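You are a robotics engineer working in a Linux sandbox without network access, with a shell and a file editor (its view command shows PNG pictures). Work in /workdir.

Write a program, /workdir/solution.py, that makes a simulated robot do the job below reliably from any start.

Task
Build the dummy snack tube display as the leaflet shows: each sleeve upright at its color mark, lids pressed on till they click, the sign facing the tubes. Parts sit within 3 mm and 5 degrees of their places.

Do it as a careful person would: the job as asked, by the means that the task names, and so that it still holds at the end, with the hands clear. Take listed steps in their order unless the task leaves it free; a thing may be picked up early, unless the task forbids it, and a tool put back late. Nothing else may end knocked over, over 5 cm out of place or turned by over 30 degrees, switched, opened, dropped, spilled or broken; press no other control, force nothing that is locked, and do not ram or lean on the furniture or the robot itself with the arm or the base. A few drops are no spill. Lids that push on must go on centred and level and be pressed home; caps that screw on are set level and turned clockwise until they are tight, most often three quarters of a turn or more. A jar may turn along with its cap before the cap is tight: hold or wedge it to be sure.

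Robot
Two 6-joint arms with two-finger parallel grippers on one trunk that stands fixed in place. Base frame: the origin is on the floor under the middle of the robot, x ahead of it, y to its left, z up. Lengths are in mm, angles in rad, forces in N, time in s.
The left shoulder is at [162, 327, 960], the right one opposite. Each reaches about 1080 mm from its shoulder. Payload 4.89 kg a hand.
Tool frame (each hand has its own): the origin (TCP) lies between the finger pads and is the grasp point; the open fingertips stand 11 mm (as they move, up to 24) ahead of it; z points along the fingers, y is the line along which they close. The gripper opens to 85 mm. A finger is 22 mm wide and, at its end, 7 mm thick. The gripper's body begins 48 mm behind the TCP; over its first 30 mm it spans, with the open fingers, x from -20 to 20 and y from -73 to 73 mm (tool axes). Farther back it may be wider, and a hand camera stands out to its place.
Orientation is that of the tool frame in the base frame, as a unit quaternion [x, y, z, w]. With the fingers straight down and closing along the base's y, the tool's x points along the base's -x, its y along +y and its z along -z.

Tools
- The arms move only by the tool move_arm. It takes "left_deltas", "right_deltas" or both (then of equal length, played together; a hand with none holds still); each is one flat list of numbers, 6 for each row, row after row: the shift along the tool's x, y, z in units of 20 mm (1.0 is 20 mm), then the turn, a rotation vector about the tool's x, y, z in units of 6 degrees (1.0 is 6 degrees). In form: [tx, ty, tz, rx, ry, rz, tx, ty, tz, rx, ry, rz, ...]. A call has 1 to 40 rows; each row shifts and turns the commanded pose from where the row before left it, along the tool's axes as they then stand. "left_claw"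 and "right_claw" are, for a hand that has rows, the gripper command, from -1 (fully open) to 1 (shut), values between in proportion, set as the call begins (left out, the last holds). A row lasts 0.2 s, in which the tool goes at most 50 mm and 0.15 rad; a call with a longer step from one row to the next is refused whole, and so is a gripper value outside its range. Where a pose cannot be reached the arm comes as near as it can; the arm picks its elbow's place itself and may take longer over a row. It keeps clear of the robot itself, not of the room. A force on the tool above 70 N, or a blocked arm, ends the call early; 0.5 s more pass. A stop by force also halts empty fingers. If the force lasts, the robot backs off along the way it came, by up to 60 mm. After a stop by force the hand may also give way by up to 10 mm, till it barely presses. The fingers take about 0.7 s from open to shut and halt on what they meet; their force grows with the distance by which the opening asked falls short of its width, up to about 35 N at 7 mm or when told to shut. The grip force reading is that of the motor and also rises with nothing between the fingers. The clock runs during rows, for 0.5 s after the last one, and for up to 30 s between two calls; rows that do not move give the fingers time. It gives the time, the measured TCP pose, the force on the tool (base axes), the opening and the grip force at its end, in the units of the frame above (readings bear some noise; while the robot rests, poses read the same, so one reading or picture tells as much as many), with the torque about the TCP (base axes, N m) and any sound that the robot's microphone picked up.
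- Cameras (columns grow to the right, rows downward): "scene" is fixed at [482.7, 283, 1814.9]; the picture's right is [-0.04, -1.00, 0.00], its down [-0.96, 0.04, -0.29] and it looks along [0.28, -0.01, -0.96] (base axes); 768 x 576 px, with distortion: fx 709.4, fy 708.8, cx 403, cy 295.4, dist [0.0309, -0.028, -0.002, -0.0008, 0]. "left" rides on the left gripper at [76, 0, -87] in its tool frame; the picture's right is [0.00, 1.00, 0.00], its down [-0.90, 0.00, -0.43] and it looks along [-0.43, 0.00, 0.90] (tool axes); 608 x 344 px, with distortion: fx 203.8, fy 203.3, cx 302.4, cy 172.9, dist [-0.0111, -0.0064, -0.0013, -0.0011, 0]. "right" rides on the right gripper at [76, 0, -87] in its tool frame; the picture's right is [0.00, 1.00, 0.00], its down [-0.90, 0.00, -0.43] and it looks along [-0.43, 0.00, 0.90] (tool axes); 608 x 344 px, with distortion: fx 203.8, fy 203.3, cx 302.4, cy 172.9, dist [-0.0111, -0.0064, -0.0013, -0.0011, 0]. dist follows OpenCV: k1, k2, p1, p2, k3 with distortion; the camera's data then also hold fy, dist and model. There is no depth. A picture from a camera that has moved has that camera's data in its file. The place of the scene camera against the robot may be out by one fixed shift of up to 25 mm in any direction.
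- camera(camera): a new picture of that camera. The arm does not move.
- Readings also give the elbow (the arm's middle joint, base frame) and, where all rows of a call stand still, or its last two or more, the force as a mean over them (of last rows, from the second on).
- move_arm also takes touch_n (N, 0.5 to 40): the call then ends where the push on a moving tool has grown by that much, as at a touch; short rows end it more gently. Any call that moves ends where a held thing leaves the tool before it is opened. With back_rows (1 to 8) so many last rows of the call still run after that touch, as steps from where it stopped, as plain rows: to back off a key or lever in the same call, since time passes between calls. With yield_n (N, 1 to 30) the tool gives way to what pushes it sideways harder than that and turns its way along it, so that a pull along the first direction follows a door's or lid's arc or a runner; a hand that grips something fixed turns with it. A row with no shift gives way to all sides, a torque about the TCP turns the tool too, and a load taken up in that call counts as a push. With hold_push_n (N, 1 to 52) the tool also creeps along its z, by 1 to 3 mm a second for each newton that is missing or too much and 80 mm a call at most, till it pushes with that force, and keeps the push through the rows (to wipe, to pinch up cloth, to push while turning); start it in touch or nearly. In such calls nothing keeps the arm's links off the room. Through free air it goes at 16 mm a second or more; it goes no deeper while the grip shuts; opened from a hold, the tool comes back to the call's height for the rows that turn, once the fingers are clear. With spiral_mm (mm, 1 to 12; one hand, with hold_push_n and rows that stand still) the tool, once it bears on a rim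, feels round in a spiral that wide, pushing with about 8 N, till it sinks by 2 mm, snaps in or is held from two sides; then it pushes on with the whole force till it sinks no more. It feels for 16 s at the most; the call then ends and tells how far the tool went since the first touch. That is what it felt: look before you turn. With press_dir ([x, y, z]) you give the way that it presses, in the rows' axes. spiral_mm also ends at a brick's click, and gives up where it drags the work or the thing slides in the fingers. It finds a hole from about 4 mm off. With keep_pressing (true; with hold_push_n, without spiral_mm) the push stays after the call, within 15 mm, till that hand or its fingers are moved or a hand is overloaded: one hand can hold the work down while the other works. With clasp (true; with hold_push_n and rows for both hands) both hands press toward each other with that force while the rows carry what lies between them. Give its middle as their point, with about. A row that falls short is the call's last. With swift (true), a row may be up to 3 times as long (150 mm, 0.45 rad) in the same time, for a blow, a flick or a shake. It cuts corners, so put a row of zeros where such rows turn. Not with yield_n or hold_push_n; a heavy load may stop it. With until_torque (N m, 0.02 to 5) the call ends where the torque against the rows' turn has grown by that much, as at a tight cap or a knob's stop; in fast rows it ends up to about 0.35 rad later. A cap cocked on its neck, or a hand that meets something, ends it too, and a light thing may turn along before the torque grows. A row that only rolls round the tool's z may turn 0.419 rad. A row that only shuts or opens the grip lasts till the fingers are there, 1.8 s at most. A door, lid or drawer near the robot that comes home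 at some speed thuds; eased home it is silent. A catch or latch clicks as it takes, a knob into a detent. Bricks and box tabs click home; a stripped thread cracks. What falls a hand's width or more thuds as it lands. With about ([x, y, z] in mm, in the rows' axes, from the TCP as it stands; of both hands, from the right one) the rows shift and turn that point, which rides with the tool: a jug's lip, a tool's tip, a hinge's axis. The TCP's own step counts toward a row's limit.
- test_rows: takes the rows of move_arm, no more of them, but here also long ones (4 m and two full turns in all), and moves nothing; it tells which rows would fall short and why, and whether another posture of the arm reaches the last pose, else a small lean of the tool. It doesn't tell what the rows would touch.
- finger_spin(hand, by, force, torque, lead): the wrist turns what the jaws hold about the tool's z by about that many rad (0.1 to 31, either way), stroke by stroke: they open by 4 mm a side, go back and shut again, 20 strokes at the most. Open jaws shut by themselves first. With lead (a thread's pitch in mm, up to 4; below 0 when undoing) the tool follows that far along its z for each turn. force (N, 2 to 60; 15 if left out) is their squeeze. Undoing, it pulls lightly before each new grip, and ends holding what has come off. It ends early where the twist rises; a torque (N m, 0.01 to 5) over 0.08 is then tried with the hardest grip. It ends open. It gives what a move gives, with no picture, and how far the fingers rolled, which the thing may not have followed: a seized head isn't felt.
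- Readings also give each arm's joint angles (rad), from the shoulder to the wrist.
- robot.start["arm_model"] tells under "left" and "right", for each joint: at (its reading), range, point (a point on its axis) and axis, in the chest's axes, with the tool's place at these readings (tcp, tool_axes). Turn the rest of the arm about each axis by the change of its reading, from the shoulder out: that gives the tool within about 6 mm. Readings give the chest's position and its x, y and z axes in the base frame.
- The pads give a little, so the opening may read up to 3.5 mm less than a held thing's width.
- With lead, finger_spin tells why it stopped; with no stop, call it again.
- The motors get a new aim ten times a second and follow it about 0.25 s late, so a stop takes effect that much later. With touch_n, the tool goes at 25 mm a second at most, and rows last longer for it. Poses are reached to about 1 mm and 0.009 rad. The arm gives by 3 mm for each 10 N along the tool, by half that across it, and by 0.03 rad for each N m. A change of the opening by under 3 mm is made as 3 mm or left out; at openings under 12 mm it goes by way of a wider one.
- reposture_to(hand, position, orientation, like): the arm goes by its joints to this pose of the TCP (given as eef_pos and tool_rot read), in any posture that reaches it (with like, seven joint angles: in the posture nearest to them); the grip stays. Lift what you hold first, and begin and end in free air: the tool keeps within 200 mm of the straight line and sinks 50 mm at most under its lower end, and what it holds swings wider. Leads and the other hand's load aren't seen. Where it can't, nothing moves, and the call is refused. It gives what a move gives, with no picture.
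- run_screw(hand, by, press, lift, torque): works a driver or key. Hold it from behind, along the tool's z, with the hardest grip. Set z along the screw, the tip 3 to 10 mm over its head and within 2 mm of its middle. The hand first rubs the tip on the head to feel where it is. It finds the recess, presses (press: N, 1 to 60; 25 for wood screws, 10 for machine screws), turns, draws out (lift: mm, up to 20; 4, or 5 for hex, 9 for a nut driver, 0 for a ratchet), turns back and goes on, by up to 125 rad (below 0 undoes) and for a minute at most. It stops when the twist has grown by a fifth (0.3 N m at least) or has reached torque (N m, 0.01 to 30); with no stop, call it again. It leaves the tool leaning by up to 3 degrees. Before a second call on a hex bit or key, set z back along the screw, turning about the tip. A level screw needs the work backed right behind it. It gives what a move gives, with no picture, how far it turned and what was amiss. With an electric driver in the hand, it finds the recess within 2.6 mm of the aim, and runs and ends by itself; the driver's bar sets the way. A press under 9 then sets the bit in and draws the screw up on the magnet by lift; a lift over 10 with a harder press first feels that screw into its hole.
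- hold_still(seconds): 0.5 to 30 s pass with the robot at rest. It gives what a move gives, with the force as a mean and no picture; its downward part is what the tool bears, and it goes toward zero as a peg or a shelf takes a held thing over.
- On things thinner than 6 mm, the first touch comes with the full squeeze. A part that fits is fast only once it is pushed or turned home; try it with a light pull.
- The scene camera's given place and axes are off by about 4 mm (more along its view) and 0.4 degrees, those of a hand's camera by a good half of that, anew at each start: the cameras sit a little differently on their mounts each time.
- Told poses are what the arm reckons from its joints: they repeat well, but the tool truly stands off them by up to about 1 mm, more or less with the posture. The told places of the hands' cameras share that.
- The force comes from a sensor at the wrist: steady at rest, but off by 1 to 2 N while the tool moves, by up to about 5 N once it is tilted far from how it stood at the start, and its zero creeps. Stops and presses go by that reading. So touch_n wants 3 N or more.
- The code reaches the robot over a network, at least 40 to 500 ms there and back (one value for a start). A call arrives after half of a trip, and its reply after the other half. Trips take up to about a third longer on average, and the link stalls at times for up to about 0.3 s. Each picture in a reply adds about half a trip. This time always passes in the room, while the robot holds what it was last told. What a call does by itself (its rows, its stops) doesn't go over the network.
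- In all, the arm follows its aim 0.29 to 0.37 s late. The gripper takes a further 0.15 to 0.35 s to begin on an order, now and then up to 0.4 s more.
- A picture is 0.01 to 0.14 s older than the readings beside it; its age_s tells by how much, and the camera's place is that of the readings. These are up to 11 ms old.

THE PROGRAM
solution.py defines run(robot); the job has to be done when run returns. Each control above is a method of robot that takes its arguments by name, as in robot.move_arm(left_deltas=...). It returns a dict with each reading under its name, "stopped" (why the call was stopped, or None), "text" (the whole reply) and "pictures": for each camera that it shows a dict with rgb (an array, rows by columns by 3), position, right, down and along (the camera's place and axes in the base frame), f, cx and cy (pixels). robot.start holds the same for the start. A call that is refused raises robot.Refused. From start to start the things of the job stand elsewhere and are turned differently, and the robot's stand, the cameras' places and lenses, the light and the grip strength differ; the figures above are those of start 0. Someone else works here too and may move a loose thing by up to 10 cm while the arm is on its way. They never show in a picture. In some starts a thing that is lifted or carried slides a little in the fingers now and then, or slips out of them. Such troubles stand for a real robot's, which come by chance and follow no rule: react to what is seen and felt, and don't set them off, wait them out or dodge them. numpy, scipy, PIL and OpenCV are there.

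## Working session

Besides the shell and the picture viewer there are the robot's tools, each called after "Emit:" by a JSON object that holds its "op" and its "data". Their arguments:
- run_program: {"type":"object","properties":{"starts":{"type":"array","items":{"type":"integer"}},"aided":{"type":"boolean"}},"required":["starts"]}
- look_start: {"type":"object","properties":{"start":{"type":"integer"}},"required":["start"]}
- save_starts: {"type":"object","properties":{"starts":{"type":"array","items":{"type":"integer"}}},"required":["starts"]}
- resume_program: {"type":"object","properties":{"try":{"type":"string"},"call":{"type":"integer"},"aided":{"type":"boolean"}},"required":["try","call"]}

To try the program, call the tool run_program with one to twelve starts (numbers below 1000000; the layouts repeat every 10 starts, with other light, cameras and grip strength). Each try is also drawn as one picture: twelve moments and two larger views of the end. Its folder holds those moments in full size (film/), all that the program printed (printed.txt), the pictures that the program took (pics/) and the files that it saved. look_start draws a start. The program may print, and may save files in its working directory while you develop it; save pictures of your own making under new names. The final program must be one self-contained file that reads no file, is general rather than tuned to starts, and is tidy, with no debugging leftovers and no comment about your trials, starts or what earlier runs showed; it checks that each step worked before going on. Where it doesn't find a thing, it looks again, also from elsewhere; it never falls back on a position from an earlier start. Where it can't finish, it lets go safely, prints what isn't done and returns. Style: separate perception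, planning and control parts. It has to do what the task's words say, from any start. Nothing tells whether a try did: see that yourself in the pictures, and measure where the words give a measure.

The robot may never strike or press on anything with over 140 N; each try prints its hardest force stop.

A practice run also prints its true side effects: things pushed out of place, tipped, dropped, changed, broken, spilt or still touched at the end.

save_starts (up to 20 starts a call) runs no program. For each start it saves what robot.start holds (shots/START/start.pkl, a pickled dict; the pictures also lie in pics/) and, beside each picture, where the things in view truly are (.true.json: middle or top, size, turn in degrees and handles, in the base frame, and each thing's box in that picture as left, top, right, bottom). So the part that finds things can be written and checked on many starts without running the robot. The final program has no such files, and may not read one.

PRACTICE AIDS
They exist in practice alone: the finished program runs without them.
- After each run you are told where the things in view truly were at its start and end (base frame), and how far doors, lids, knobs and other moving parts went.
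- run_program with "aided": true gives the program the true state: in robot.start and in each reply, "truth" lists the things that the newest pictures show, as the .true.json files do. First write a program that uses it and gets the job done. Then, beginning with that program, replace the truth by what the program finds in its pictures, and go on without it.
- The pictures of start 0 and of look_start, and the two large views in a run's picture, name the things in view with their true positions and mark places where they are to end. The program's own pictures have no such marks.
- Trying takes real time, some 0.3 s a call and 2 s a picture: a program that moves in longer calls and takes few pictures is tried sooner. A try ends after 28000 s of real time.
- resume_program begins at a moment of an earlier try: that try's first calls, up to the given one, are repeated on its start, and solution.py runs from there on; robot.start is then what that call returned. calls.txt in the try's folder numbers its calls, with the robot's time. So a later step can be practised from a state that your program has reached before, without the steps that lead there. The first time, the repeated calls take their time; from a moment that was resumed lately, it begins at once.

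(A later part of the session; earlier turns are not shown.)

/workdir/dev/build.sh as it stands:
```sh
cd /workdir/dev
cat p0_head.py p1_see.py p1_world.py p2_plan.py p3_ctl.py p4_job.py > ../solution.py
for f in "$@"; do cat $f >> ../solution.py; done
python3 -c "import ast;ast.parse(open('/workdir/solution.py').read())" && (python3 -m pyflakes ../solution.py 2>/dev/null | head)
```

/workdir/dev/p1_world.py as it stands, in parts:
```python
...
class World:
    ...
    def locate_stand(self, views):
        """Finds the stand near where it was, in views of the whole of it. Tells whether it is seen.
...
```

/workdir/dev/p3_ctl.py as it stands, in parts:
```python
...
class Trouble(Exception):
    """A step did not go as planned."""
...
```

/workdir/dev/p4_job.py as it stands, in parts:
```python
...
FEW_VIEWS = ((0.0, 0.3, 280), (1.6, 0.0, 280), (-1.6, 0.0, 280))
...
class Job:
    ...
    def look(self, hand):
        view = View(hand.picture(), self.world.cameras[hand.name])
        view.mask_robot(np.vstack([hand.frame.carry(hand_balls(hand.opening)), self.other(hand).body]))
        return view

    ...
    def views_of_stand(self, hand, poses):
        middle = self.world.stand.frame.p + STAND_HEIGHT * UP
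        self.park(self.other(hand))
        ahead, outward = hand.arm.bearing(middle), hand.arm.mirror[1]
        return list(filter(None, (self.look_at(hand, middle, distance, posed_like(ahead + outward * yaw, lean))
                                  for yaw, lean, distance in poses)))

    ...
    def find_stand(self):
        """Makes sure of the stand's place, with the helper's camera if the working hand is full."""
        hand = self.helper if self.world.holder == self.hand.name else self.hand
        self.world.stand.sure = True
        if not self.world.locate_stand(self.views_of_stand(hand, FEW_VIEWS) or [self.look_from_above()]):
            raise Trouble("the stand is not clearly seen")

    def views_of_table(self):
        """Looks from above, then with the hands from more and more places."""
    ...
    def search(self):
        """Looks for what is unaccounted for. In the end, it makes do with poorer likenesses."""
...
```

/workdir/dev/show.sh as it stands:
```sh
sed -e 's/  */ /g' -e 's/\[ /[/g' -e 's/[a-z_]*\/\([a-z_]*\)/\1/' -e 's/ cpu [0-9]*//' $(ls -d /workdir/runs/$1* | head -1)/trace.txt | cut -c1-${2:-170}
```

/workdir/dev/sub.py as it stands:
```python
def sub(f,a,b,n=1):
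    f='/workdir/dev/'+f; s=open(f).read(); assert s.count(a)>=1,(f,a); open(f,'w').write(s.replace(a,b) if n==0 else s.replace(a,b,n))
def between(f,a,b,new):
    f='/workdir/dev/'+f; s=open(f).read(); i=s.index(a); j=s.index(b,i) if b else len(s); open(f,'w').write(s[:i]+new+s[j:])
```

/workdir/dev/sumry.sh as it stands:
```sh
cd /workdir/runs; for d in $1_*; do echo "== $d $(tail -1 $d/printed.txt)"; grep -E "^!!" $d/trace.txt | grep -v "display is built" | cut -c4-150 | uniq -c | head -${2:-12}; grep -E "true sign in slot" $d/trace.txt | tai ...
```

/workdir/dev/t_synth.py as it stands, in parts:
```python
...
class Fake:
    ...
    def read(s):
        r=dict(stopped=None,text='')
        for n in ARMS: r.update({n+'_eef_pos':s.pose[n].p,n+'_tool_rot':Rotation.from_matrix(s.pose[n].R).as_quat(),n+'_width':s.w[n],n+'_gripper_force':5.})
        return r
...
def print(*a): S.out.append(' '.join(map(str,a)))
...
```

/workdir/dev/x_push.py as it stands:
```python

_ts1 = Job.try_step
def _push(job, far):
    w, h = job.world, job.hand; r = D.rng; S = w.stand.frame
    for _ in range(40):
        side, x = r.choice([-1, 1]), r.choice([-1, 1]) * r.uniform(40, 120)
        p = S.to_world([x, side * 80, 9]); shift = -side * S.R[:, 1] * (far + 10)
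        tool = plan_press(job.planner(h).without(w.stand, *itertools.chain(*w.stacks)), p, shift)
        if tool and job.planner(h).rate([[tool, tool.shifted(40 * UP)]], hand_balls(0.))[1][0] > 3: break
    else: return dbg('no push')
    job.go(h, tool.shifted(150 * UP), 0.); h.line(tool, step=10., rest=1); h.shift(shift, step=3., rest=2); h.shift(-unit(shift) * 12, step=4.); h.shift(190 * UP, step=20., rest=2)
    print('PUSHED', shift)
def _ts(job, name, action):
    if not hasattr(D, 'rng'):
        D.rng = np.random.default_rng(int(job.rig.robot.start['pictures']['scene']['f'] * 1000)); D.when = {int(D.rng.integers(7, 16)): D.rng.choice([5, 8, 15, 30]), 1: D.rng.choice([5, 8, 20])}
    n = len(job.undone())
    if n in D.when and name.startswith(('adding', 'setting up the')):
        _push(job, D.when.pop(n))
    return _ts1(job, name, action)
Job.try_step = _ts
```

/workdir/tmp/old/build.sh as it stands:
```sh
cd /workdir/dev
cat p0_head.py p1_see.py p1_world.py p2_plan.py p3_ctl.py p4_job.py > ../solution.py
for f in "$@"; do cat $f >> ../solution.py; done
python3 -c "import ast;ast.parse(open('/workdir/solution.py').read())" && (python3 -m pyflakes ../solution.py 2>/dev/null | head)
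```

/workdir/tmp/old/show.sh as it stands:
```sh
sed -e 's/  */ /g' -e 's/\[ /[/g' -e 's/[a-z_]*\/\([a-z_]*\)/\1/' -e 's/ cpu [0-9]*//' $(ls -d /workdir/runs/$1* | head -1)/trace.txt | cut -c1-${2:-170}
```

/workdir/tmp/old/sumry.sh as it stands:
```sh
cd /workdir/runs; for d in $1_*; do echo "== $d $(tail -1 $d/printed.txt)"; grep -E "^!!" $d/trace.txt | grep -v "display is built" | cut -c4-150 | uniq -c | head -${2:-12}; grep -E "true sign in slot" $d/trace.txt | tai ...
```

```bash
cd /workdir/dev; python3 - <<'E'
from sub import *
between('p4_job.py','    def find_stand(self):','    def views_of_table(self):','''    def find_stand(self):
        """Makes sure of the stand's place. If the working hand is full, it stays and the helper looks too."""
        world, hand = self.world, self.hand
        world.stand.sure = True
        views = self.views_of_stand(self.helper if world.holder == hand.name else hand, FEW_VIEWS)
        if not world.locate_stand(views + [self.look(hand)]):
            raise Trouble("the stand is not clearly seen")

''')
E
sh build.sh dbg.py x_push.py; python3 lint.py | tail -5; sh show.sh 055_start251 190 | grep -E "measure_stand|PUSHED|measure_placed" | sed -n 1,60p | cut -c1-110 | grep -A8 -m1 PUSHED;  sh show.sh 055_start250 190 | grep -E "measure_stand|PUSHED|sign_lean" | cut -c1-110 | tail -9
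```

```text
long way 39
3040 lines; over 120: 26 max 368
!! PUSHED [9.8 11.3 -0. ]
 measure_stand True [767.8 325.8 740.2] 138.59 err[-0.2 0.8 0.7] tilt 0
 measure_stand True [768.1 325.9 740.2] 138.59 err[0.1 0.9 0.7] tilt 0
 measure_stand True [768.1 326. 740.2] 138.60 err[0.1 1. 0.7] tilt 0
 measure_stand True [768.1 326. 740.4] 138.60 err[0.1 1. 0.9] tilt 0
 measure_stand True [768.1 326.1 740.3] 138.58 err[0.1 1.1 0.8] tilt 0
 measure_placed True [-86.7 -13.5 26.9] err[1. 0.8 0.5] tilt 0
 measure_stand True [768.2 325.9 740.2] 138.63 err[0.2 0.9 0.7] tilt 0
 measure_stand True [767.9 325.9 740.3] 138.62 err[-0.1 0.9 0.8] tilt 0
 measure_stand True [820.2 290.9 740.1] -91.43 err[0.2 -1.1 0.6] tilt 0
!! PUSHED [18. -0.4 0. ]
 measure_stand True [823.8 290.3 739.9] -92.42 err[-0.2 -0.7 0.4] tilt 0
 measure_stand True [823.6 290.5 739.9] -92.50 err[-0.4 -0.5 0.4] tilt 0
 measure_stand True [823.8 290.3 740. ] -92.54 err[-0.2 -0.7 0.5] tilt 0
 measure_stand True [823.6 290.5 739.9] -92.44 err[-0.4 -0.5 0.4] tilt 0
 measure_stand True [823.4 290.6 739.9] -92.36 err[-0.6 -0.4 0.4] tilt 0
 sign_lean -1.1 foot [-0.8 0.1 0.3]
 sign_lean -1.1 foot [-0.8 0.1 0.3]
```

Emit:
{"op": "run_program", "data": {"starts": [252,253,254,258], "aided": true}}

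```text
start 252: the program ran to its end; ended at 683 s after 333 calls; force stops 0; side effects: none; picture: runs/056_start252/film.png
truly, at the start (base frame, mm): display stand middle [820.0, 306.0, 751.0], turned -90.0 degrees; ballast weight middle [956.0, 229.0, 754.0], turned 6.0 degrees; wooden core middle [711.0, 684.0, 781.0], turned 75.0 degrees; green sleeve middle [788.0, 551.0, 783.0], turned -105.0 degrees; ballast weight middle [670.0, 169.0, 754.0], turned -35.0 degrees; wooden core middle [972.0, 438.0, 781.0], turned -61.0 degrees; pink sleeve middle [967.0, 556.0, 783.0], turned -126.0 degrees; ballast weight middle [924.0, 116.0, 754.0], turned 13.0 degrees; wooden core middle [710.0, 444.0, 781.0], turned 36.0 degrees; blue sleeve middle [678.0, 566.0, 783.0], turned 159.0 degrees; display sign middle [772.0, -129.0, 835.0], turned -150.0 degrees; tube lid middle [667.0, -6.0, 747.0], turned 3.0 degrees; tube lid middle [771.0, 86.0, 747.0], turned -99.0 degrees; tube lid middle [933.0, -35.0, 747.0], turned 97.0 degrees
truly, at the end (base frame, mm): display stand middle [830.0, 303.0, 751.0], turned -96.0 degrees; ballast weight middle [816.0, 304.0, 772.0], turned 1.0 degrees; green sleeve middle [825.0, 392.0, 810.0], turned -130.0 degrees; ballast weight middle [825.0, 391.0, 772.0], turned -40.0 degrees; pink sleeve middle [815.0, 304.0, 810.0], turned -120.0 degrees; ballast weight middle [806.0, 218.0, 772.0], turned 7.0 degrees; blue sleeve middle [805.0, 218.0, 810.0], turned 153.0 degrees; display sign middle [875.0, 299.0, 836.0], turned -96.0 degrees; tube lid middle [805.0, 218.0, 848.0], turned -3.0 degrees; tube lid middle [815.0, 304.0, 848.0], turned -103.0 degrees; tube lid middle [825.0, 392.0, 848.0],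 turned 63.0 degrees
PUSHED [-15.    0.1  -0. ]
PUSHED [30.  -0.7  0. ]
setting up the sign: the stand is not where it was
The display is built.
t=683 cpu=88 pics=125

start 253: the program ran to its end; ended at 855 s after 372 calls; force stops 0; side effects: none; picture: runs/056_start253/film.png
truly, at the start (base frame, mm): display stand middle [851.0, 446.0, 751.0], turned -91.0 degrees; ballast weight middle [656.0, 307.0, 754.0], turned 160.0 degrees; wooden core middle [972.0, 466.0, 781.0], turned 116.0 degrees; green sleeve middle [710.0, 441.0, 783.0], turned 141.0 degrees; ballast weight middle [756.0, 173.0, 754.0], turned -173.0 degrees; wooden core middle [973.0, 265.0, 781.0], turned -42.0 degrees; pink sleeve middle [856.0, 688.0, 783.0], turned -175.0 degrees; ballast weight middle [909.0, 168.0, 754.0], turned 94.0 degrees; wooden core middle [986.0, 665.0, 781.0], turned -162.0 degrees; blue sleeve middle [690.0, 585.0, 783.0], turned -99.0 degrees; display sign middle [796.0, -123.0, 835.0], turned -146.0 degrees; tube lid middle [700.0, 14.0, 747.0], turned -34.0 degrees; tube lid middle [823.0, 87.0, 747.0], turned -166.0 degrees; tube lid middle [998.0, 71.0, 747.0], turned 53.0 degrees; sign rest middle [795.0, -120.0, 750.0], turned -56.0 degrees
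truly, at the end (base frame, mm): display stand middle [865.0, 444.0, 751.0], turned -96.0 degrees; ballast weight middle [850.0, 445.0, 772.0], turned 155.0 degrees; green sleeve middle [860.0, 531.0, 810.0], turned 145.0 degrees; ballast weight middle [860.0, 531.0, 772.0], turned 177.0 degrees; pink sleeve middle [850.0, 446.0, 810.0], turned -173.0 degrees; ballast weight middle [841.0, 360.0, 772.0], turned 89.0 degrees; blue sleeve middle [841.0, 360.0, 810.0], turned -103.0 degrees; display sign middle [909.0, 440.0, 836.0], turned -96.0 degrees; tube lid middle [860.0, 531.0, 848.0], turned -37.0 degrees; tube lid middle [850.0, 446.0, 848.0], turned -170.0 degrees; tube lid middle [841.0, 360.0, 848.0], turned -21.0 degrees
PUSHED [15.  -0.2  0. ]
adding a weight: the weight is no longer there
adding a core: stopped in row 11 (left hand): the held thing left the tool; the commanded pose is now the measured one
adding a sleeve: stopped in row 4 (left hand): the held thing left the tool; the commanded pose is now the measured one
PUSHED [30.  -1.1  0. ]
setting up the sign: the stand is not where it was
The display is built.
t=855 cpu=132 pics=142

start 254: the program ran to its end; ended at 887 s after 356 calls; force stops 0; side effects: none; picture: runs/056_start254/film.png
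truly, at the start (base frame, mm): display stand middle [848.0, 307.0, 751.0], turned -68.0 degrees; ballast weight middle [649.0, 112.0, 754.0], turned -71.0 degrees; wooden core middle [666.0, 577.0, 781.0], turned 133.0 degrees; green sleeve middle [863.0, 606.0, 783.0], turned 169.0 degrees; ballast weight middle [671.0, 280.0, 754.0], turned 72.0 degrees; wooden core middle [687.0, 427.0, 781.0], turned -167.0 degrees; pink sleeve middle [969.0, 566.0, 783.0], turned 15.0 degrees; ballast weight middle [992.0, 1.0, 754.0], turned -50.0 degrees; wooden core middle [884.0, 501.0, 781.0], turned 166.0 degrees; blue sleeve middle [694.0, 665.0, 783.0], turned -46.0 degrees; display sign middle [916.0, -116.0, 835.0], turned -150.0 degrees; tube lid middle [768.0, 102.0, 747.0], turned -73.0 degrees; tube lid middle [707.0, -15.0, 747.0], turned 174.0 degrees; tube lid middle [892.0, 9.0, 747.0], turned 164.0 degrees; mold panel middle [818.0, -443.0, 773.0], turned 0.0 degrees; mold panel middle [818.0, -479.0, 773.0], turned 0.0 degrees
truly, at the end (base frame, mm): display stand middle [853.0, 309.0, 751.0], turned -68.0 degrees; ballast weight middle [872.0, 222.0, 772.0], turned -66.0 degrees; green sleeve middle [808.0, 383.0, 810.0], turned 168.0 degrees; ballast weight middle [840.0, 303.0, 772.0], turned 73.0 degrees; pink sleeve middle [840.0, 304.0, 810.0], turned 5.0 degrees; ballast weight middle [807.0, 383.0, 772.0], turned -49.0 degrees; blue sleeve middle [872.0, 222.0, 810.0], turned -47.0 degrees; display sign middle [895.0, 325.0, 836.0], turned -68.0 degrees; tube lid middle [840.0, 304.0, 848.0], turned -73.0 degrees; tube lid middle [808.0, 383.0, 848.0], turned 173.0 degrees; tube lid middle [872.0, 222.0, 848.0], turned 163.0 degrees
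adding a weight: the weight is no longer there
PUSHED [13.9  5.6  0. ]
PUSHED [13.8  5.8  0. ]
The display is built.
t=887 cpu=112 pics=131

start 258: the program ran to its end; ended at 816 s after 369 calls; force stops 0; side effects: none; picture: runs/056_start258/film.png
truly, at the start (base frame, mm): display stand middle [752.0, -418.0, 751.0], turned -133.0 degrees; ballast weight middle [657.0, -275.0, 754.0], turned -65.0 degrees; wooden core middle [823.0, -139.0, 781.0], turned 82.0 degrees; green sleeve middle [900.0, -195.0, 783.0], turned -89.0 degrees; ballast weight middle [617.0, -358.0, 754.0], turned -62.0 degrees; wooden core middle [867.0, -456.0, 781.0], turned 143.0 degrees; pink sleeve middle [926.0, -300.0, 783.0], turned 150.0 degrees; ballast weight middle [684.0, -633.0, 754.0], turned -21.0 degrees; wooden core middle [995.0, -360.0, 781.0], turned -9.0 degrees; blue sleeve middle [1014.0, -103.0, 783.0], turned -94.0 degrees; display sign middle [447.0, -695.0, 835.0], turned 126.0 degrees; tube lid middle [468.0, -528.0, 747.0], turned 131.0 degrees; tube lid middle [530.0, -457.0, 747.0], turned 41.0 degrees; tube lid middle [592.0, -703.0, 747.0], turned -92.0 degrees; sign rest middle [449.0, -693.0, 750.0], turned -144.0 degrees
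truly, at the end (base frame, mm): display stand middle [767.0, -432.0, 751.0], turned -132.0 degrees; ballast weight middle [814.0, -358.0, 772.0], turned -63.0 degrees; green sleeve middle [814.0, -357.0, 810.0], turned -80.0 degrees; ballast weight middle [757.0, -422.0, 772.0], turned -61.0 degrees; pink sleeve middle [756.0, -422.0, 810.0], turned 152.0 degrees; ballast weight middle [698.0, -487.0, 772.0], turned -20.0 degrees; blue sleeve middle [698.0, -486.0, 810.0], turned -93.0 degrees; display sign middle [800.0, -463.0, 836.0], turned -132.0 degrees; tube lid middle [698.0, -486.0, 848.0], turned 135.0 degrees; tube lid middle [756.0, -422.0, 848.0], turned 44.0 degrees; tube lid middle [814.0, -358.0, 848.0], turned -79.0 degrees; sign rest middle [449.0, -693.0, 750.0], turned -144.0 degrees; mold panel middle [281.0, -876.0, 773.0], turned -45.0 degrees; mold panel middle [255.0, -902.0, 773.0], turned -45.0 degrees
PUSHED [ 18.3 -17.1   0. ]
adding a lid: the stand is not where it was
PUSHED [ 20.6 -21.8   0. ]
setting up the sign: the stand is not where it was
The display is built.
t=816 cpu=113 pics=137
```

```bash
cd /workdir/runs; python3 - <<'E'
import glob,re,collections
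H=collections.Counter(); N=collections.Counter(); K=collections.Counter(); KN=collections.Counter(); per=[]
for f in sorted(glob.glob('0[1-5]*/trace.txt')):
    T=open(f).read()
    if 'FAULT' in T or '--- step 0 call 0' not in T or '== ' not in T: continue
    k=0; ev=[]; kind=None; got=False
    for l in T.split('\n'):
        if l.startswith('== '): kind=l.split()[2]; got=False
        if 'grip_sign' in l and l.startswith(' .'): 
            if kind!='sign': got=False
            kind='sign'
        if re.match(r' \. [\d.]+ \S*carry ',l) and not got: got=True; k+=1; N[k]+=1; KN[kind]+=1
        m=re.search(r'measure_held \w+ SLID \[(.*?)\] ([\d.]+)',l)
        big=m and float(m.group(1).split()[2])>18
        if l.startswith('!!') and ('left the tool' in l or 'left the fingers' in l) or big: H[k]+=1; K[kind]+=1; ev.append(f'{k}{kind[0]}')
    per.append((f[:13],k,ev))
print({k:f'{H[k]}/{N[k]}' for k in sorted(N)}); print({k:f'{K[k]}/{KN[k]}' for k in KN})
print(collections.Counter(len(e) for _,k,e in per if k>=13))
print([(f[9:],e) for f,k,e in per if e])
E
```

```text
{1: '7/75', 2: '1/74', 3: '3/74', 4: '3/74', 5: '1/74', 6: '4/73', 7: '2/72', 8: '6/72', 9: '2/71', 10: '3/71', 11: '1/70', 12: '0/69', 13: '2/65', 14: '0/16', 15: '0/6', 16: '0/2', 17: '0/2', 18: '0/2'}
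{'[680.': '0/1', '[943.6': '0/1', '[703.8': '0/1', '[791.1': '0/1', '[869.8': '0/1', '[664.3': '0/1', '[752.7': '0/1', 'pink': '0/9', 'green': '0/9', 'blue': '0/9', '[856.6': '0/1', '[975.': '0/1', '[696.9': '0/1', '[965.3': '0/1', '[650.9': '0/1', '[979.8': '0/2', '[742.': '0/1', '[851.9': '0/1', '[799.3': '0/1', '[880.5': '0/1', '[925.4': '0/1', '[670.9': '0/1', '[960.6': '0/1', '[710.3': '0/1', '[974.3': '0/1', '[711.8': '0/1', '[772.': '0/1', '[667.5': '0/1', '[934.': '0/1', '[654.3': '1/1', '[654.9': '0/1', '[907.7': '0/1', '[753.9': '0/1', '[972.': '0/1', '[879.4': '0/1', '[971.9': '0/1', '[986.3': '0/1', '[822.6': '0/1', '[996.8': '0/1', '[697.9': '0/1', '[798.8': '0/2', '[967.1': '0/1', '[688.1': '0/1', '[762.4': '0/1', '[992.4': '0/1', '[830.': '0/1', '[863.': '0/1', '[971.8': '0/1', '[699.5': '0/1', '[668.1': '0/1', '[950.2': '0/1', '[741.': '0/1', '[687.3': '0/1', '[970.': '0/1', '[785.9': '1/1', '[913.1': '0/1', '[804.7': '0/1', '[678.': '1/1', '[652.6': '0/1', '[': '1/18', '[1079.6': '0/1', '[939.': '0/1', '[944.2': '0/1', '[718.4': '0/1', '[893.5': '0/1', '[657.9': '0/1', '[654.': '0/1', '[778.2': '0/1', '[923.4': '0/1', '[648.9': '0/1', 'weight': '13/218', 'core': '5/202', 'sleeve': '13/192', 'lid': '0/178', 'sign': '0/59'}
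Counter({0: 53, 1: 5, 2: 3, 4: 3, 6: 1})
[('23/t', ['1[']), ('26/t', ['6[', '13[']), ('28/t', ['4[']), ('30/t', ['1w', '6c']), ('31/t', ['1w']), ('34/t', ['1w']), ('46/t', ['7s', '8s', '8s', '9s']), ('48/t', ['6s', '7s', '9s', '10s', '11s', '13s']), ('49/t', ['5w']), ('46/t', ['1w', '4w', '8s', '10s']), ('67/t', ['1w', '3w', '4w', '8c']), ('211/', ['3w']), ('218/', ['2w']), ('242/', ['1w', '3w', '8c', '10c']), ('253/', ['6c', '8s'])]
```

```bash
cd /workdir/dev
tar czf ../bak/dev_056.tgz *.py *.sh; sh build.sh dbg.py
```

```text
(no output)
```

Emit:
{"op": "run_program", "data": {"starts": [242,260,261,262,263,264,265,266,267,268,269], "aided": true}}

```text
start 242: the program ran to its end; ended at 765 s after 328 calls; force stops 0; side effects: none; picture: runs/057_start242/film.png
truly, at the start (base frame, mm): display stand middle [820.0, 306.0, 751.0], turned -90.0 degrees; ballast weight middle [956.0, 230.0, 754.0], turned 6.0 degrees; wooden core middle [711.0, 684.0, 781.0], turned 75.0 degrees; green sleeve middle [788.0, 551.0, 783.0], turned -105.0 degrees; ballast weight middle [670.0, 169.0, 754.0], turned -35.0 degrees; wooden core middle [972.0, 438.0, 781.0], turned -61.0 degrees; pink sleeve middle [967.0, 556.0, 783.0], turned -126.0 degrees; ballast weight middle [924.0, 116.0, 754.0], turned 13.0 degrees; wooden core middle [710.0, 445.0, 781.0], turned 36.0 degrees; blue sleeve middle [678.0, 567.0, 783.0], turned 159.0 degrees; display sign middle [772.0, -129.0, 835.0], turned -150.0 degrees; tube lid middle [667.0, -6.0, 747.0], turned 3.0 degrees; tube lid middle [771.0, 87.0, 747.0], turned -99.0 degrees; tube lid middle [933.0, -34.0, 747.0], turned 97.0 degrees; sign rest middle [771.0, -126.0, 750.0], turned -60.0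 degrees
truly, at the end (base frame, mm): display stand middle [820.0, 306.0, 751.0], turned -90.0 degrees; ballast weight middle [807.0, 306.0, 772.0], turned 1.0 degrees; green sleeve middle [806.0, 394.0, 810.0], turned -126.0 degrees; ballast weight middle [807.0, 393.0, 772.0], turned -35.0 degrees; pink sleeve middle [807.0, 306.0, 810.0], turned -115.0 degrees; ballast weight middle [806.0, 219.0, 772.0], turned 13.0 degrees; blue sleeve middle [806.0, 219.0, 810.0], turned 159.0 degrees; display sign middle [865.0, 307.0, 836.0], turned -90.0 degrees; tube lid middle [806.0, 219.0, 848.0], turned 1.0 degrees; tube lid middle [807.0, 306.0, 848.0], turned -101.0 degrees; tube lid middle [806.0, 394.0, 848.0], turned 67.0 degrees
adding a weight: the weight is no longer there
The display is built.
t=765 cpu=78 pics=127

start 260: the program ran to its end; ended at 609 s after 307 calls; force stops 0; side effects: none; picture: runs/057_start260/film.png
truly, at the start (base frame, mm): display stand middle [809.0, 293.0, 751.0], turned -88.0 degrees; ballast weight middle [704.0, 99.0, 754.0], turned -179.0 degrees; wooden core middle [752.0, 489.0, 781.0], turned -59.0 degrees; green sleeve middle [754.0, 579.0, 783.0], turned 65.0 degrees; ballast weight middle [944.0, 350.0, 754.0], turned -56.0 degrees; wooden core middle [664.0, 391.0, 781.0], turned 46.0 degrees; pink sleeve middle [843.0, 582.0, 783.0], turned 11.0 degrees; ballast weight middle [680.0, 253.0, 754.0], turned 141.0 degrees; wooden core middle [870.0, 480.0, 781.0], turned 95.0 degrees; blue sleeve middle [668.0, 620.0, 783.0], turned -111.0 degrees; display sign middle [830.0, -108.0, 835.0], turned -162.0 degrees; tube lid middle [673.0, -7.0, 747.0], turned 149.0 degrees; tube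 lid middle [857.0, 92.0, 747.0], turned 74.0 degrees; tube lid middle [975.0, 64.0, 747.0], turned 166.0 degrees; sign rest middle [829.0, -105.0, 750.0], turned -72.0 degrees
truly, at the end (base frame, mm): display stand middle [809.0, 293.0, 751.0], turned -88.0 degrees; ballast weight middle [798.0, 205.0, 772.0], turned -178.0 degrees; green sleeve middle [792.0, 379.0, 810.0], turned 35.0 degrees; ballast weight middle [792.0, 380.0, 772.0], turned -56.0 degrees; pink sleeve middle [795.0, 293.0, 810.0], turned -49.0 degrees; ballast weight middle [795.0, 293.0, 772.0], turned 141.0 degrees; blue sleeve middle [799.0, 205.0, 810.0], turned -111.0 degrees; display sign middle [853.0, 295.0, 836.0], turned -88.0 degrees; tube lid middle [792.0, 379.0, 848.0], turned 149.0 degrees; tube lid middle [795.0, 293.0, 848.0], turned 74.0 degrees; tube lid middle [799.0, 205.0, 848.0], turned 127.0 degrees
The display is built.
t=609 cpu=66 pics=118

start 261: the program ran to its end; ended at 822 s after 328 calls; force stops 0; side effects: none; picture: runs/057_start261/film.png
truly, at the start (base frame, mm): display stand middle [766.0, 323.0, 751.0], turned 139.0 degrees; ballast weight middle [652.0, 117.0, 754.0], turned -93.0 degrees; wooden core middle [744.0, 671.0, 781.0], turned 74.0 degrees; green sleeve middle [775.0, 570.0, 783.0], turned 13.0 degrees; ballast weight middle [967.0, 257.0, 754.0], turned 4.0 degrees; wooden core middle [856.0, 672.0, 781.0], turned 107.0 degrees; pink sleeve middle [954.0, 567.0, 783.0], turned 56.0 degrees; ballast weight middle [981.0, 132.0, 754.0], turned 146.0 degrees; wooden core middle [981.0, 396.0, 781.0], turned 44.0 degrees; blue sleeve middle [690.0, 515.0, 783.0], turned 151.0 degrees; display sign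 middle [877.0, -129.0, 835.0], turned -172.0 degrees; tube lid middle [745.0, -54.0, 747.0], turned 19.0 degrees; tube lid middle [800.0, 105.0, 747.0], turned -21.0 degrees; tube lid middle [882.0, 6.0, 747.0], turned -92.0 degrees
truly, at the end (base frame, mm): display stand middle [766.0, 323.0, 751.0], turned 139.0 degrees; ballast weight middle [841.0, 278.0, 772.0], turned -97.0 degrees; green sleeve middle [841.0, 278.0, 810.0], turned 12.0 degrees; ballast weight middle [775.0, 334.0, 772.0], turned 4.0 degrees; pink sleeve middle [775.0, 334.0, 810.0], turned 55.0 degrees; ballast weight middle [710.0, 391.0, 772.0], turned 146.0 degrees; blue sleeve middle [709.0, 391.0, 810.0], turned -149.0 degrees; display sign middle [737.0, 290.0, 836.0], turned 139.0 degrees; tube lid middle [709.0, 391.0, 848.0], turned 19.0 degrees; tube lid middle [775.0, 334.0, 848.0], turned -21.0 degrees; tube lid middle [841.0, 278.0, 848.0], turned -92.0 degrees
adding a weight: the weight is no longer there
The display is built.
t=822 cpu=83 pics=126

start 262: the program ran to its end; ended at 863 s after 381 calls; force stops 0; side effects: none; picture: runs/057_start262/film.png
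truly, at the start (base frame, mm): display stand middle [820.0, 306.0, 751.0], turned -90.0 degrees; ballast weight middle [956.0, 230.0, 754.0], turned 6.0 degrees; wooden core middle [711.0, 684.0, 781.0], turned 75.0 degrees; green sleeve middle [788.0, 551.0, 783.0], turned -105.0 degrees; ballast weight middle [670.0, 169.0, 754.0], turned -35.0 degrees; wooden core middle [972.0, 438.0, 781.0], turned -61.0 degrees; pink sleeve middle [967.0, 556.0, 783.0], turned -126.0 degrees; ballast weight middle [924.0, 116.0, 754.0], turned 13.0 degrees; wooden core middle [710.0, 445.0, 781.0], turned 36.0 degrees; blue sleeve middle [678.0, 567.0, 783.0], turned 159.0 degrees; display sign middle [772.0, -129.0, 835.0], turned -150.0 degrees; tube lid middle [667.0, -6.0, 747.0], turned 3.0 degrees; tube lid middle [771.0, 87.0, 747.0], turned -99.0 degrees; tube lid middle [933.0, -34.0, 747.0], turned 97.0 degrees; sign rest middle [771.0, -126.0, 750.0], turned -60.0 degrees
truly, at the end (base frame, mm): display stand middle [820.0, 306.0, 751.0], turned -90.0 degrees; ballast weight middle [807.0, 307.0, 772.0], turned -4.0 degrees; green sleeve middle [807.0, 394.0, 810.0], turned -126.0 degrees; ballast weight middle [806.0, 393.0, 772.0], turned -35.0 degrees; pink sleeve middle [806.0, 307.0, 810.0], turned -115.0 degrees; ballast weight middle [805.0, 219.0, 772.0], turned 13.0 degrees; blue sleeve middle [805.0, 219.0, 810.0], turned 159.0 degrees; display sign middle [865.0, 306.0, 836.0], turned -90.0 degrees; tube lid middle [805.0, 219.0, 848.0], turned 2.0 degrees; tube lid middle [806.0, 307.0, 848.0], turned -99.0 degrees; tube lid middle [807.0, 394.0, 848.0], turned 67.0 degrees
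adding a weight: stopped in row 11 (left hand): the held thing left the tool; the commanded pose is now the measured one
adding a core: the core is not where it was
The display is built.
t=863 cpu=143 pics=149

start 263: the program ran to its end; ended at 1090 s after 427 calls; force stops 0; side effects: none; picture: runs/057_start263/film.png
truly, at the start (base frame, mm): display stand middle [850.0, 446.0, 751.0], turned -91.0 degrees; ballast weight middle [655.0, 307.0, 754.0], turned 160.0 degrees; wooden core middle [972.0, 466.0, 781.0], turned 116.0 degrees; green sleeve middle [710.0, 441.0, 783.0], turned 141.0 degrees; ballast weight middle [755.0, 173.0, 754.0], turned -173.0 degrees; wooden core middle [973.0, 265.0, 781.0], turned -42.0 degrees; pink sleeve middle [855.0, 688.0, 783.0], turned -175.0 degrees; ballast weight middle [909.0, 169.0, 754.0], turned 94.0 degrees; wooden core middle [985.0, 665.0, 781.0], turned -162.0 degrees; blue sleeve middle [689.0, 585.0, 783.0], turned -99.0 degrees; display sign middle [796.0, -122.0, 835.0], turned -146.0 degrees; tube lid middle [700.0, 14.0, 747.0], turned -34.0 degrees; tube lid middle [823.0, 87.0, 747.0], turned -166.0 degrees; tube lid middle [998.0, 72.0, 747.0], turned 53.0 degrees; sign rest middle [795.0, -120.0, 750.0], turned -56.0 degrees
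truly, at the end (base frame, mm): display stand middle [851.0, 446.0, 751.0], turned -91.0 degrees; ballast weight middle [837.0, 447.0, 772.0], turned 160.0 degrees; green sleeve middle [838.0, 532.0, 810.0], turned 149.0 degrees; ballast weight middle [838.0, 533.0, 772.0], turned -173.0 degrees; pink sleeve middle [837.0, 446.0, 810.0], turned -165.0 degrees; ballast weight middle [836.0, 360.0, 772.0], turned 94.0 degrees; blue sleeve middle [836.0, 360.0, 810.0], turned -95.0 degrees; display sign middle [896.0, 446.0, 836.0], turned -91.0 degrees; tube lid middle [838.0, 532.0, 848.0], turned -34.0 degrees; tube lid middle [837.0, 446.0, 848.0], turned -166.0 degrees; tube lid middle [836.0, 360.0, 848.0], turned -11.0 degrees
adding a weight: stopped in row 8 (left hand): the held thing left the tool; the commanded pose is now the measured one
adding a core: the core has slid far in the fingers
adding a sleeve: the sleeve has slid far in the fingers
The display is built.
t=1090 cpu=164 pics=171

start 264: the program ran to its end; ended at 860 s after 358 calls; force stops 0; side effects: none; picture: runs/057_start264/film.png
truly, at the start (base frame, mm): display stand middle [848.0, 307.0, 751.0], turned -68.0 degrees; ballast weight middle [649.0, 112.0, 754.0], turned -71.0 degrees; wooden core middle [666.0, 577.0, 781.0], turned 133.0 degrees; green sleeve middle [863.0, 606.0, 783.0], turned 169.0 degrees; ballast weight middle [671.0, 280.0, 754.0], turned 72.0 degrees; wooden core middle [687.0, 427.0, 781.0], turned -167.0 degrees; pink sleeve middle [969.0, 566.0, 783.0], turned 15.0 degrees; ballast weight middle [992.0, 1.0, 754.0], turned -50.0 degrees; wooden core middle [884.0, 501.0, 781.0], turned 166.0 degrees; blue sleeve middle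 [694.0, 665.0, 783.0], turned -46.0 degrees; display sign middle [916.0, -116.0, 835.0], turned -150.0 degrees; tube lid middle [768.0, 102.0, 747.0], turned -73.0 degrees; tube lid middle [707.0, -15.0, 747.0], turned 174.0 degrees; tube lid middle [892.0, 9.0, 747.0], turned 164.0 degrees
truly, at the end (base frame, mm): display stand middle [848.0, 307.0, 751.0], turned -68.0 degrees; ballast weight middle [868.0, 220.0, 772.0], turned -71.0 degrees; green sleeve middle [803.0, 381.0, 810.0], turned 169.0 degrees; ballast weight middle [835.0, 302.0, 772.0], turned 72.0 degrees; pink sleeve middle [835.0, 301.0, 810.0], turned 5.0 degrees; ballast weight middle [802.0, 382.0, 772.0], turned -50.0 degrees; blue sleeve middle [868.0, 220.0, 810.0], turned -46.0 degrees; display sign middle [890.0, 323.0, 836.0], turned -68.0 degrees; tube lid middle [835.0, 301.0, 848.0], turned -72.0 degrees; tube lid middle [803.0, 381.0, 848.0], turned 174.0 degrees; tube lid middle [868.0, 220.0, 848.0], turned 165.0 degrees
The display is built.
t=860 cpu=95 pics=137

start 265: the program ran to its end; ended at 774 s after 326 calls; force stops 0; side effects: none; picture: runs/057_start265/film.png
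truly, at the start (base frame, mm): display stand middle [824.0, 328.0, 751.0], turned 148.0 degrees; ballast weight middle [671.0, 129.0, 754.0], turned -96.0 degrees; wooden core middle [762.0, 520.0, 781.0], turned 113.0 degrees; green sleeve middle [760.0, 611.0, 783.0], turned 25.0 degrees; ballast weight middle [800.0, 138.0, 754.0], turned -56.0 degrees; wooden core middle [990.0, 556.0, 781.0], turned -38.0 degrees; pink sleeve middle [869.0, 546.0, 783.0], turned -87.0 degrees; ballast weight middle [968.0, 114.0, 754.0], turned -166.0 degrees; wooden core middle [829.0, 689.0, 781.0], turned 178.0 degrees; blue sleeve middle [687.0, 717.0, 783.0], turned -11.0 degrees; display sign middle [825.0, -119.0, 835.0], turned -164.0 degrees; tube lid middle [700.0, -27.0, 747.0], turned -20.0 degrees; tube lid middle [864.0, 47.0, 747.0], turned 97.0 degrees; tube lid middle [973.0, -12.0, 747.0], turned 40.0 degrees; sign rest middle [824.0, -116.0, 750.0], turned -74.0 degrees
truly, at the end (base frame, mm): display stand middle [824.0, 328.0, 751.0], turned 148.0 degrees; green sleeve middle [905.0, 294.0, 810.0], turned 25.0 degrees; pink sleeve middle [832.0, 341.0, 810.0], turned -87.0 degrees; blue sleeve middle [759.0, 385.0, 810.0], turned -10.0 degrees; display sign middle [801.0, 290.0, 836.0], turned 148.0 degrees; tube lid middle [759.0, 385.0, 848.0], turned -20.0 degrees; tube lid middle [832.0, 341.0, 848.0], turned 97.0 degrees; tube lid middle [905.0, 294.0, 848.0], turned 40.0 degrees
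adding a weight: the weight is no longer there
The display is built.
t=774 cpu=80 pics=126

start 266: the program ran to its end; ended at 734 s after 372 calls; force stops 0; side effects: none; picture: runs/057_start266/film.png
truly, at the start (base frame, mm): display stand middle [811.0, 315.0, 751.0], turned -96.0 degrees; ballast weight middle [741.0, 103.0, 754.0], turned 85.0 degrees; wooden core middle [688.0, 439.0, 781.0], turned 8.0 degrees; green sleeve middle [883.0, 671.0, 783.0], turned 86.0 degrees; ballast weight middle [668.0, 287.0, 754.0], turned -87.0 degrees; wooden core middle [787.0, 562.0, 781.0], turned -103.0 degrees; pink sleeve middle [869.0, 553.0, 783.0], turned 1.0 degrees; ballast weight middle [951.0, 268.0, 754.0], turned -89.0 degrees; wooden core middle [970.0, 517.0, 781.0], turned -147.0 degrees; blue sleeve middle [687.0, 550.0, 783.0], turned -56.0 degrees; display sign middle [775.0, -130.0, 835.0], turned 157.0 degrees; tube lid middle [678.0, -18.0, 747.0], turned 162.0 degrees; tube lid middle [805.0, 21.0, 747.0], turned -95.0 degrees; tube lid middle [913.0, 104.0, 747.0], turned -164.0 degrees; sign rest middle [776.0, -128.0, 750.0], turned -113.0 degrees
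truly, at the end (base frame, mm): display stand middle [811.0, 315.0, 751.0], turned -96.0 degrees; ballast weight middle [806.0, 403.0, 772.0], turned 85.0 degrees; green sleeve middle [806.0, 403.0, 810.0], turned 86.0 degrees; ballast weight middle [798.0, 317.0, 772.0], turned -87.0 degrees; pink sleeve middle [799.0, 317.0, 810.0], turned 1.0 degrees; ballast weight middle [789.0, 230.0, 772.0], turned -89.0 degrees; blue sleeve middle [789.0, 230.0, 810.0], turned -56.0 degrees; display sign middle [857.0, 311.0, 836.0], turned -96.0 degrees; tube lid middle [806.0, 403.0, 848.0], turned 171.0 degrees; tube lid middle [789.0, 230.0, 848.0], turned -95.0 degrees; tube lid middle [799.0, 317.0, 848.0], turned -164.0 degrees
The display is built.
t=734 cpu=77 pics=145

start 267: the program ran to its end; ended at 851 s after 344 calls; force stops 0; side effects: none; picture: runs/057_start267/film.png
truly, at the start (base frame, mm): display stand middle [849.0, -453.0, 751.0], turned -98.0 degrees; ballast weight middle [751.0, -673.0, 754.0], turned 38.0 degrees; wooden core middle [608.0, -425.0, 781.0], turned 50.0 degrees; green sleeve middle [1053.0, -161.0, 783.0], turned 81.0 degrees; ballast weight middle [709.0, -306.0, 754.0], turned -92.0 degrees; wooden core middle [789.0, -208.0, 781.0], turned 12.0 degrees; pink sleeve middle [938.0, -234.0, 783.0], turned -98.0 degrees; ballast weight middle [475.0, -781.0, 754.0], turned -132.0 degrees; wooden core middle [1079.0, -256.0, 781.0], turned 105.0 degrees; blue sleeve middle [890.0, -134.0, 783.0], turned -68.0 degrees; display sign middle [510.0, -690.0, 835.0], turned 137.0 degrees; tube lid middle [542.0, -522.0, 747.0], turned -70.0 degrees; tube lid middle [632.0, -603.0, 747.0], turned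 138.0 degrees; tube lid middle [786.0, -767.0, 747.0], turned 162.0 degrees; mold panel middle [316.0, -911.0, 773.0], turned -45.0 degrees; mold panel middle [291.0, -937.0, 773.0], turned -45.0 degrees
truly, at the end (base frame, mm): display stand middle [849.0, -453.0, 751.0], turned -98.0 degrees; ballast weight middle [824.0, -538.0, 772.0], turned 38.0 degrees; green sleeve middle [848.0, -365.0, 810.0], turned 140.0 degrees; ballast weight middle [836.0, -451.0, 772.0], turned -92.0 degrees; pink sleeve middle [835.0, -451.0, 810.0], turned -98.0 degrees; ballast weight middle [848.0, -365.0, 772.0], turned -132.0 degrees; blue sleeve middle [823.0, -538.0, 810.0], turned -67.0 degrees; display sign middle [894.0, -461.0, 836.0], turned -98.0 degrees; tube lid middle [823.0, -538.0, 848.0], turned -70.0 degrees; tube lid middle [835.0, -451.0, 848.0], turned 138.0 degrees; tube lid middle [848.0, -365.0, 848.0], turned 162.0 degrees; sign rest middle [512.0, -688.0, 750.0], turned -133.0 degrees; mold panel middle [316.0, -911.0, 773.0], turned -45.0 degrees
The display is built.
t=850 cpu=84 pics=131

start 268: the program ran to its end; ended at 737 s after 363 calls; force stops 0; side effects: none; picture: runs/057_start268/film.png
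truly, at the start (base frame, mm): display stand middle [752.0, -418.0, 751.0], turned -133.0 degrees; ballast weight middle [657.0, -275.0, 754.0], turned -65.0 degrees; wooden core middle [823.0, -139.0, 781.0], turned 82.0 degrees; green sleeve middle [900.0, -195.0, 783.0], turned -89.0 degrees; ballast weight middle [617.0, -358.0, 754.0], turned -62.0 degrees; wooden core middle [867.0, -456.0, 781.0], turned 143.0 degrees; pink sleeve middle [926.0, -300.0, 783.0], turned 150.0 degrees; ballast weight middle [684.0, -633.0, 754.0], turned -21.0 degrees; wooden core middle [995.0, -360.0, 781.0], turned -9.0 degrees; blue sleeve middle [1014.0, -103.0, 783.0], turned -94.0 degrees; display sign middle [447.0, -695.0, 835.0], turned 126.0 degrees; tube lid middle [468.0, -528.0, 747.0], turned 131.0 degrees; tube lid middle [530.0, -457.0, 747.0], turned 41.0 degrees; tube lid middle [592.0, -703.0, 747.0], turned -92.0 degrees; sign rest middle [449.0, -693.0, 750.0], turned -144.0 degrees
truly, at the end (base frame, mm): display stand middle [752.0, -418.0, 751.0], turned -133.0 degrees; ballast weight middle [802.0, -345.0, 772.0], turned -65.0 degrees; green sleeve middle [801.0, -344.0, 810.0], turned -89.0 degrees; ballast weight middle [742.0, -408.0, 772.0], turned -62.0 degrees; pink sleeve middle [742.0, -408.0, 810.0], turned 139.0 degrees; ballast weight middle [682.0, -472.0, 772.0], turned -21.0 degrees; blue sleeve middle [682.0, -471.0, 810.0], turned -93.0 degrees; display sign middle [784.0, -449.0, 836.0], turned -133.0 degrees; tube lid middle [682.0, -471.0, 848.0], turned 131.0 degrees; tube lid middle [742.0, -408.0, 848.0], turned 41.0 degrees; tube lid middle [801.0, -344.0, 848.0], turned -92.0 degrees; sign rest middle [449.0, -693.0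, 750.0], turned -145.0 degrees; mold panel middle [281.0, -876.0, 773.0], turned -45.0 degrees; mold panel middle [255.0, -902.0, 773.0], turned -45.0 degrees
The display is built.
t=737 cpu=80 pics=140

start 269: the program ran to its end; ended at 1002 s after 478 calls; force stops 0; side effects: none; picture: runs/057_start269/film.png
truly, at the start (base frame, mm): display stand middle [845.0, 323.0, 751.0], turned 18.0 degrees; ballast weight middle [762.0, 106.0, 754.0], turned 88.0 degrees; wooden core middle [651.0, 690.0, 781.0], turned 162.0 degrees; green sleeve middle [764.0, 606.0, 783.0], turned 9.0 degrees; ballast weight middle [939.0, 98.0, 754.0], turned -85.0 degrees; wooden core middle [893.0, 515.0, 781.0], turned -138.0 degrees; pink sleeve middle [915.0, 658.0, 783.0], turned -120.0 degrees; ballast weight middle [946.0, -83.0, 754.0], turned 174.0 degrees; wooden core middle [658.0, 463.0, 781.0], turned 4.0 degrees; blue sleeve middle [661.0, 543.0, 783.0], turned 143.0 degrees; display sign middle [768.0, -104.0, 835.0], turned -169.0 degrees; tube lid middle [649.0, -1.0, 747.0], turned -68.0 degrees; tube lid middle [778.0, 1.0, 747.0], turned 179.0 degrees; tube lid middle [923.0, -2.0, 747.0], turned 171.0 degrees; sign rest middle [767.0, -101.0, 750.0], turned -79.0 degrees
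truly, at the end (base frame, mm): display stand middle [845.0, 323.0, 751.0], turned 18.0 degrees; ballast weight middle [850.0, 310.0, 772.0], turned 89.0 degrees; green sleeve middle [767.0, 282.0, 810.0], turned 9.0 degrees; ballast weight middle [932.0, 337.0, 772.0], turned -85.0 degrees; pink sleeve middle [850.0, 310.0, 810.0], turned -120.0 degrees; ballast weight middle [767.0, 282.0, 772.0], turned 169.0 degrees; blue sleeve middle [932.0, 336.0, 810.0], turned 143.0 degrees; display sign middle [830.0, 367.0, 836.0], turned 18.0 degrees; tube lid middle [932.0, 336.0, 848.0], turned -68.0 degrees; tube lid middle [850.0, 310.0, 848.0], turned 169.0 degrees; tube lid middle [768.0, 282.0, 849.0], turned -179.0 degrees
adding a core: stopped in row 5 (left hand): the held thing left the tool; the commanded pose is now the measured one
The display is built.
t=1002 cpu=123 pics=189
```

```bash
cd /workdir/dev; sh sumry.sh 057 | grep -v "^==\|adding" | cut -c1-100 | paste - - ; for s in 262 263 266 269; do echo "== $s"; grep -E "^--- step" ../runs/057_start$s/trace.txt | sed -e 's/--- step [0-9]* call //' -e 's/adding a //' | tr '\n' ';' | cut -c1-900; echo; done
```

```text
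   true sign in slot [-1. -1.  0.] tilt 1	   sign_lean -1.1 foot [-0.7  0.2  0.6]
   true sign in slot [-0.5 -2.   0. ] tilt 1	   sign_lean -1.5 foot [-0.3  0.5  0.2]
   true sign in slot [ 0.2 -2.1  0. ] tilt 1	   sign_lean -1.7 foot [-0.4  0.7  0.4]
   true sign in slot [ 0. -1.  0.] tilt 1	   sign_lean -1.4 foot [-0.6  0.8  0.1]
   true sign in slot [-0.8 -1.1  0. ] tilt 1	   sign_lean -1.2 foot [-0.8  0.5  0.4]
   true sign in slot [ 0.9 -1.1  0. ] tilt 0	   sign_lean -0.3 foot [0.5 0.1 0.3]
   true sign in slot [-0.6 -1.6  0. ] tilt 1	   sign_lean -1.8 foot [-0.2  0.3 -0.1]
   true sign in slot [-0.8  0.1  0. ] tilt 0	   sign_lean -0.2 foot [-0.5  0.1  0.3]
   true sign in slot [ 1.7 -0.4  0. ] tilt 1	   sign_lean -1.1 foot [0.4 1.2 0.3]
   true sign in slot [ 0.8 -1.5  0. ] tilt 1	   sign_lean -1.5 foot [0.8 0.3 0.2]
   true sign in slot [-0.7  0.4  0. ] tilt 1	   sign_lean 0.6 foot [-0.3  0.1  0.2]
== 262
0: finding the stand;29: weight;39: getting clear;41: checking the stand;48: examining a part;54: setting a weight upright;66: examining a part;72: weight;87: weight;103: weight;120: core;122: getting clear;122: checking the stand;129: examining a part;135: core;150: core;167: core;183: sleeve;200: sleeve;217: sleeve;234: lid;250: pressing a lid;257: lid;278: pressing a lid;285: lid;302: pressing a lid;309: setting up the sign;380: None;

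== 263
0: finding the stand;29: weight;39: getting clear;41: checking the stand;48: examining a part;54: weight;75: weight;92: weight;113: core;128: examining a part;134: core;143: getting clear;143: putting a core aside;148: checking the stand;155: examining a part;161: core;176: core;191: sleeve;208: sleeve;217: getting clear;217: putting a sleeve aside;222: checking the stand;229: examining a part;235: sleeve;252: sleeve;269: lid;284: pressing a lid;291: lid;311: pressing a lid;318: lid;334: pressing a lid;341: setting up the sign;401: setting up the sign;426: None;

== 266
0: finding the stand;30: weight;49: weight;64: weight;79: core;94: core;111: core;126: sleeve;143: sleeve;164: sleeve;181: lid;196: pressing a lid;203: lid;218: pressing a lid;225: lid;240: pressing a lid;247: setting up the sign;321: setting up the sign;346: setting up the sign;371: None;

== 269
0: finding the stand;30: weight;46: weight;61: weight;78: core;86: getting clear;88: checking the stand;95: examining a part;101: core;118: core;133: core;150: sleeve;171: sleeve;188: sleeve;207: lid;222: pressing a lid;229: lid;244: pressing a lid;251: lid;266: pressing a lid;273: setting up the sign;377: setting up the sign;402: setting up the sign;427: setting up the sign;452: setting up the sign;477: None;
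```

```bash
cd /workdir/dev; for s in 263 266 269; do echo "== $s"; grep -E "sign_lean|true sign in slot" ../runs/057_start$s/trace.txt | grep -B1 sign_lean | grep -v "^--" | uniq | tr -s ' ' | tr '\n' ';' | sed -e 's/true sign in slot/T/g' | cut -c1-700; echo; done; sh show.sh 057_start269 150 | grep -E "lower_sign|measure_held |register" | tail -22 | tr '\n' ';'
```

```text
== 263
 T [-0.8 -3.1 0. ] tilt 2; sign_lean -2.7 foot [-0.9 1.1 0.5]; T [-0.8 -1.1 0. ] tilt 1; sign_lean -1.2 foot [-0.8 0.5 0.4];

== 266
 T [-0.5 -2.9 0. ] tilt 2; sign_lean -3.2 foot [-0.4 0.5 0.3]; T [-0.1 3.2 0. ] tilt 2; sign_lean 2.7 foot [-0.4 0.2 0.5]; T [-0.8 0.1 0. ] tilt 0; sign_lean -0.2 foot [-0.5 0.1 0.3];

== 269
 T [-0.6 -2.7 0. ] tilt 2; sign_lean -2.7 foot [-0.2 0.5 0.2]; T [-0.3 -1.8 0. ] tilt 2; sign_lean -2.7 foot [-0.4 0.4 0.4]; T [-0.4 4.5 0. ] tilt 3; sign_lean 4.1 foot [-0.3 -0.2 0.4]; T [-0.6 -2.7 0. ] tilt 2; sign_lean -2.8 foot [-0.3 -0.2 -0.1]; T [-0.7 0.4 0. ] tilt 1; sign_lean 0.6 foot [-0.3 0.1 0.2];

 . 713.7 lower_sign l n10 touch=3 p[907.8 391.6 963. ] e[0.4 -0.3 6.5] r[0 0 -1] F[-1.1 -0.2 0.8] T[3 -19 1] w2.9/23.4 TOUCH ; lower_sign 0.1; register True [-3.5 -2.2 2.6]; measure_held None SLID [-7.5 0. -0.5] 0.0 err[-0.7 0. 0.5] tilt 5; . 744.8 lower_sign l n21 touch=3 p[901.6 382.3 962.6] e[-0.7 0.1 27.4] r[0 -2 0] F[-0.6 0.1 0.4] T[4 -17 2] w2.9/22.5 TOUCH ; lower_sign -0.4; . 750.9 lower_sign l n8 touch=3 p[885.4 377.4 960.6] e[0.4 0.6 7.6] r[0 1 0] F[-0.9 0. 0.2] T[-3 -3 0] w2.9/23.8 TOUCH ; lower_sign 0.3; . 761.7 lower_sign l n10 touch=3 p[900.1 390. 955.8] e[0.1 -0.4 -0.2] r[1 1 0] F[-1.3 0. -0.4] T[2 -25 1] w2.9/22.9 ; lower_sign -7.2; register True [-3.5 -2.4 2.6]; measure_held None same err[0.3 1.3 -0.5] tilt 0; register True [0.4 0.6 2.2]; register True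 [0.5 -0.3 1.6]; register True [0.4 0.5 2.1]; register True [0.7 -0.5 1.8]; register True [0.3 0.5 2.2]; register True [0.5 -0.3 1.9]; register True [-0.5 0.8 1.8]; register True [0.6 -0.3 1.8]; register True [0.3 0.4 2.2]; register True [0.6 -0.9 1.5];
```

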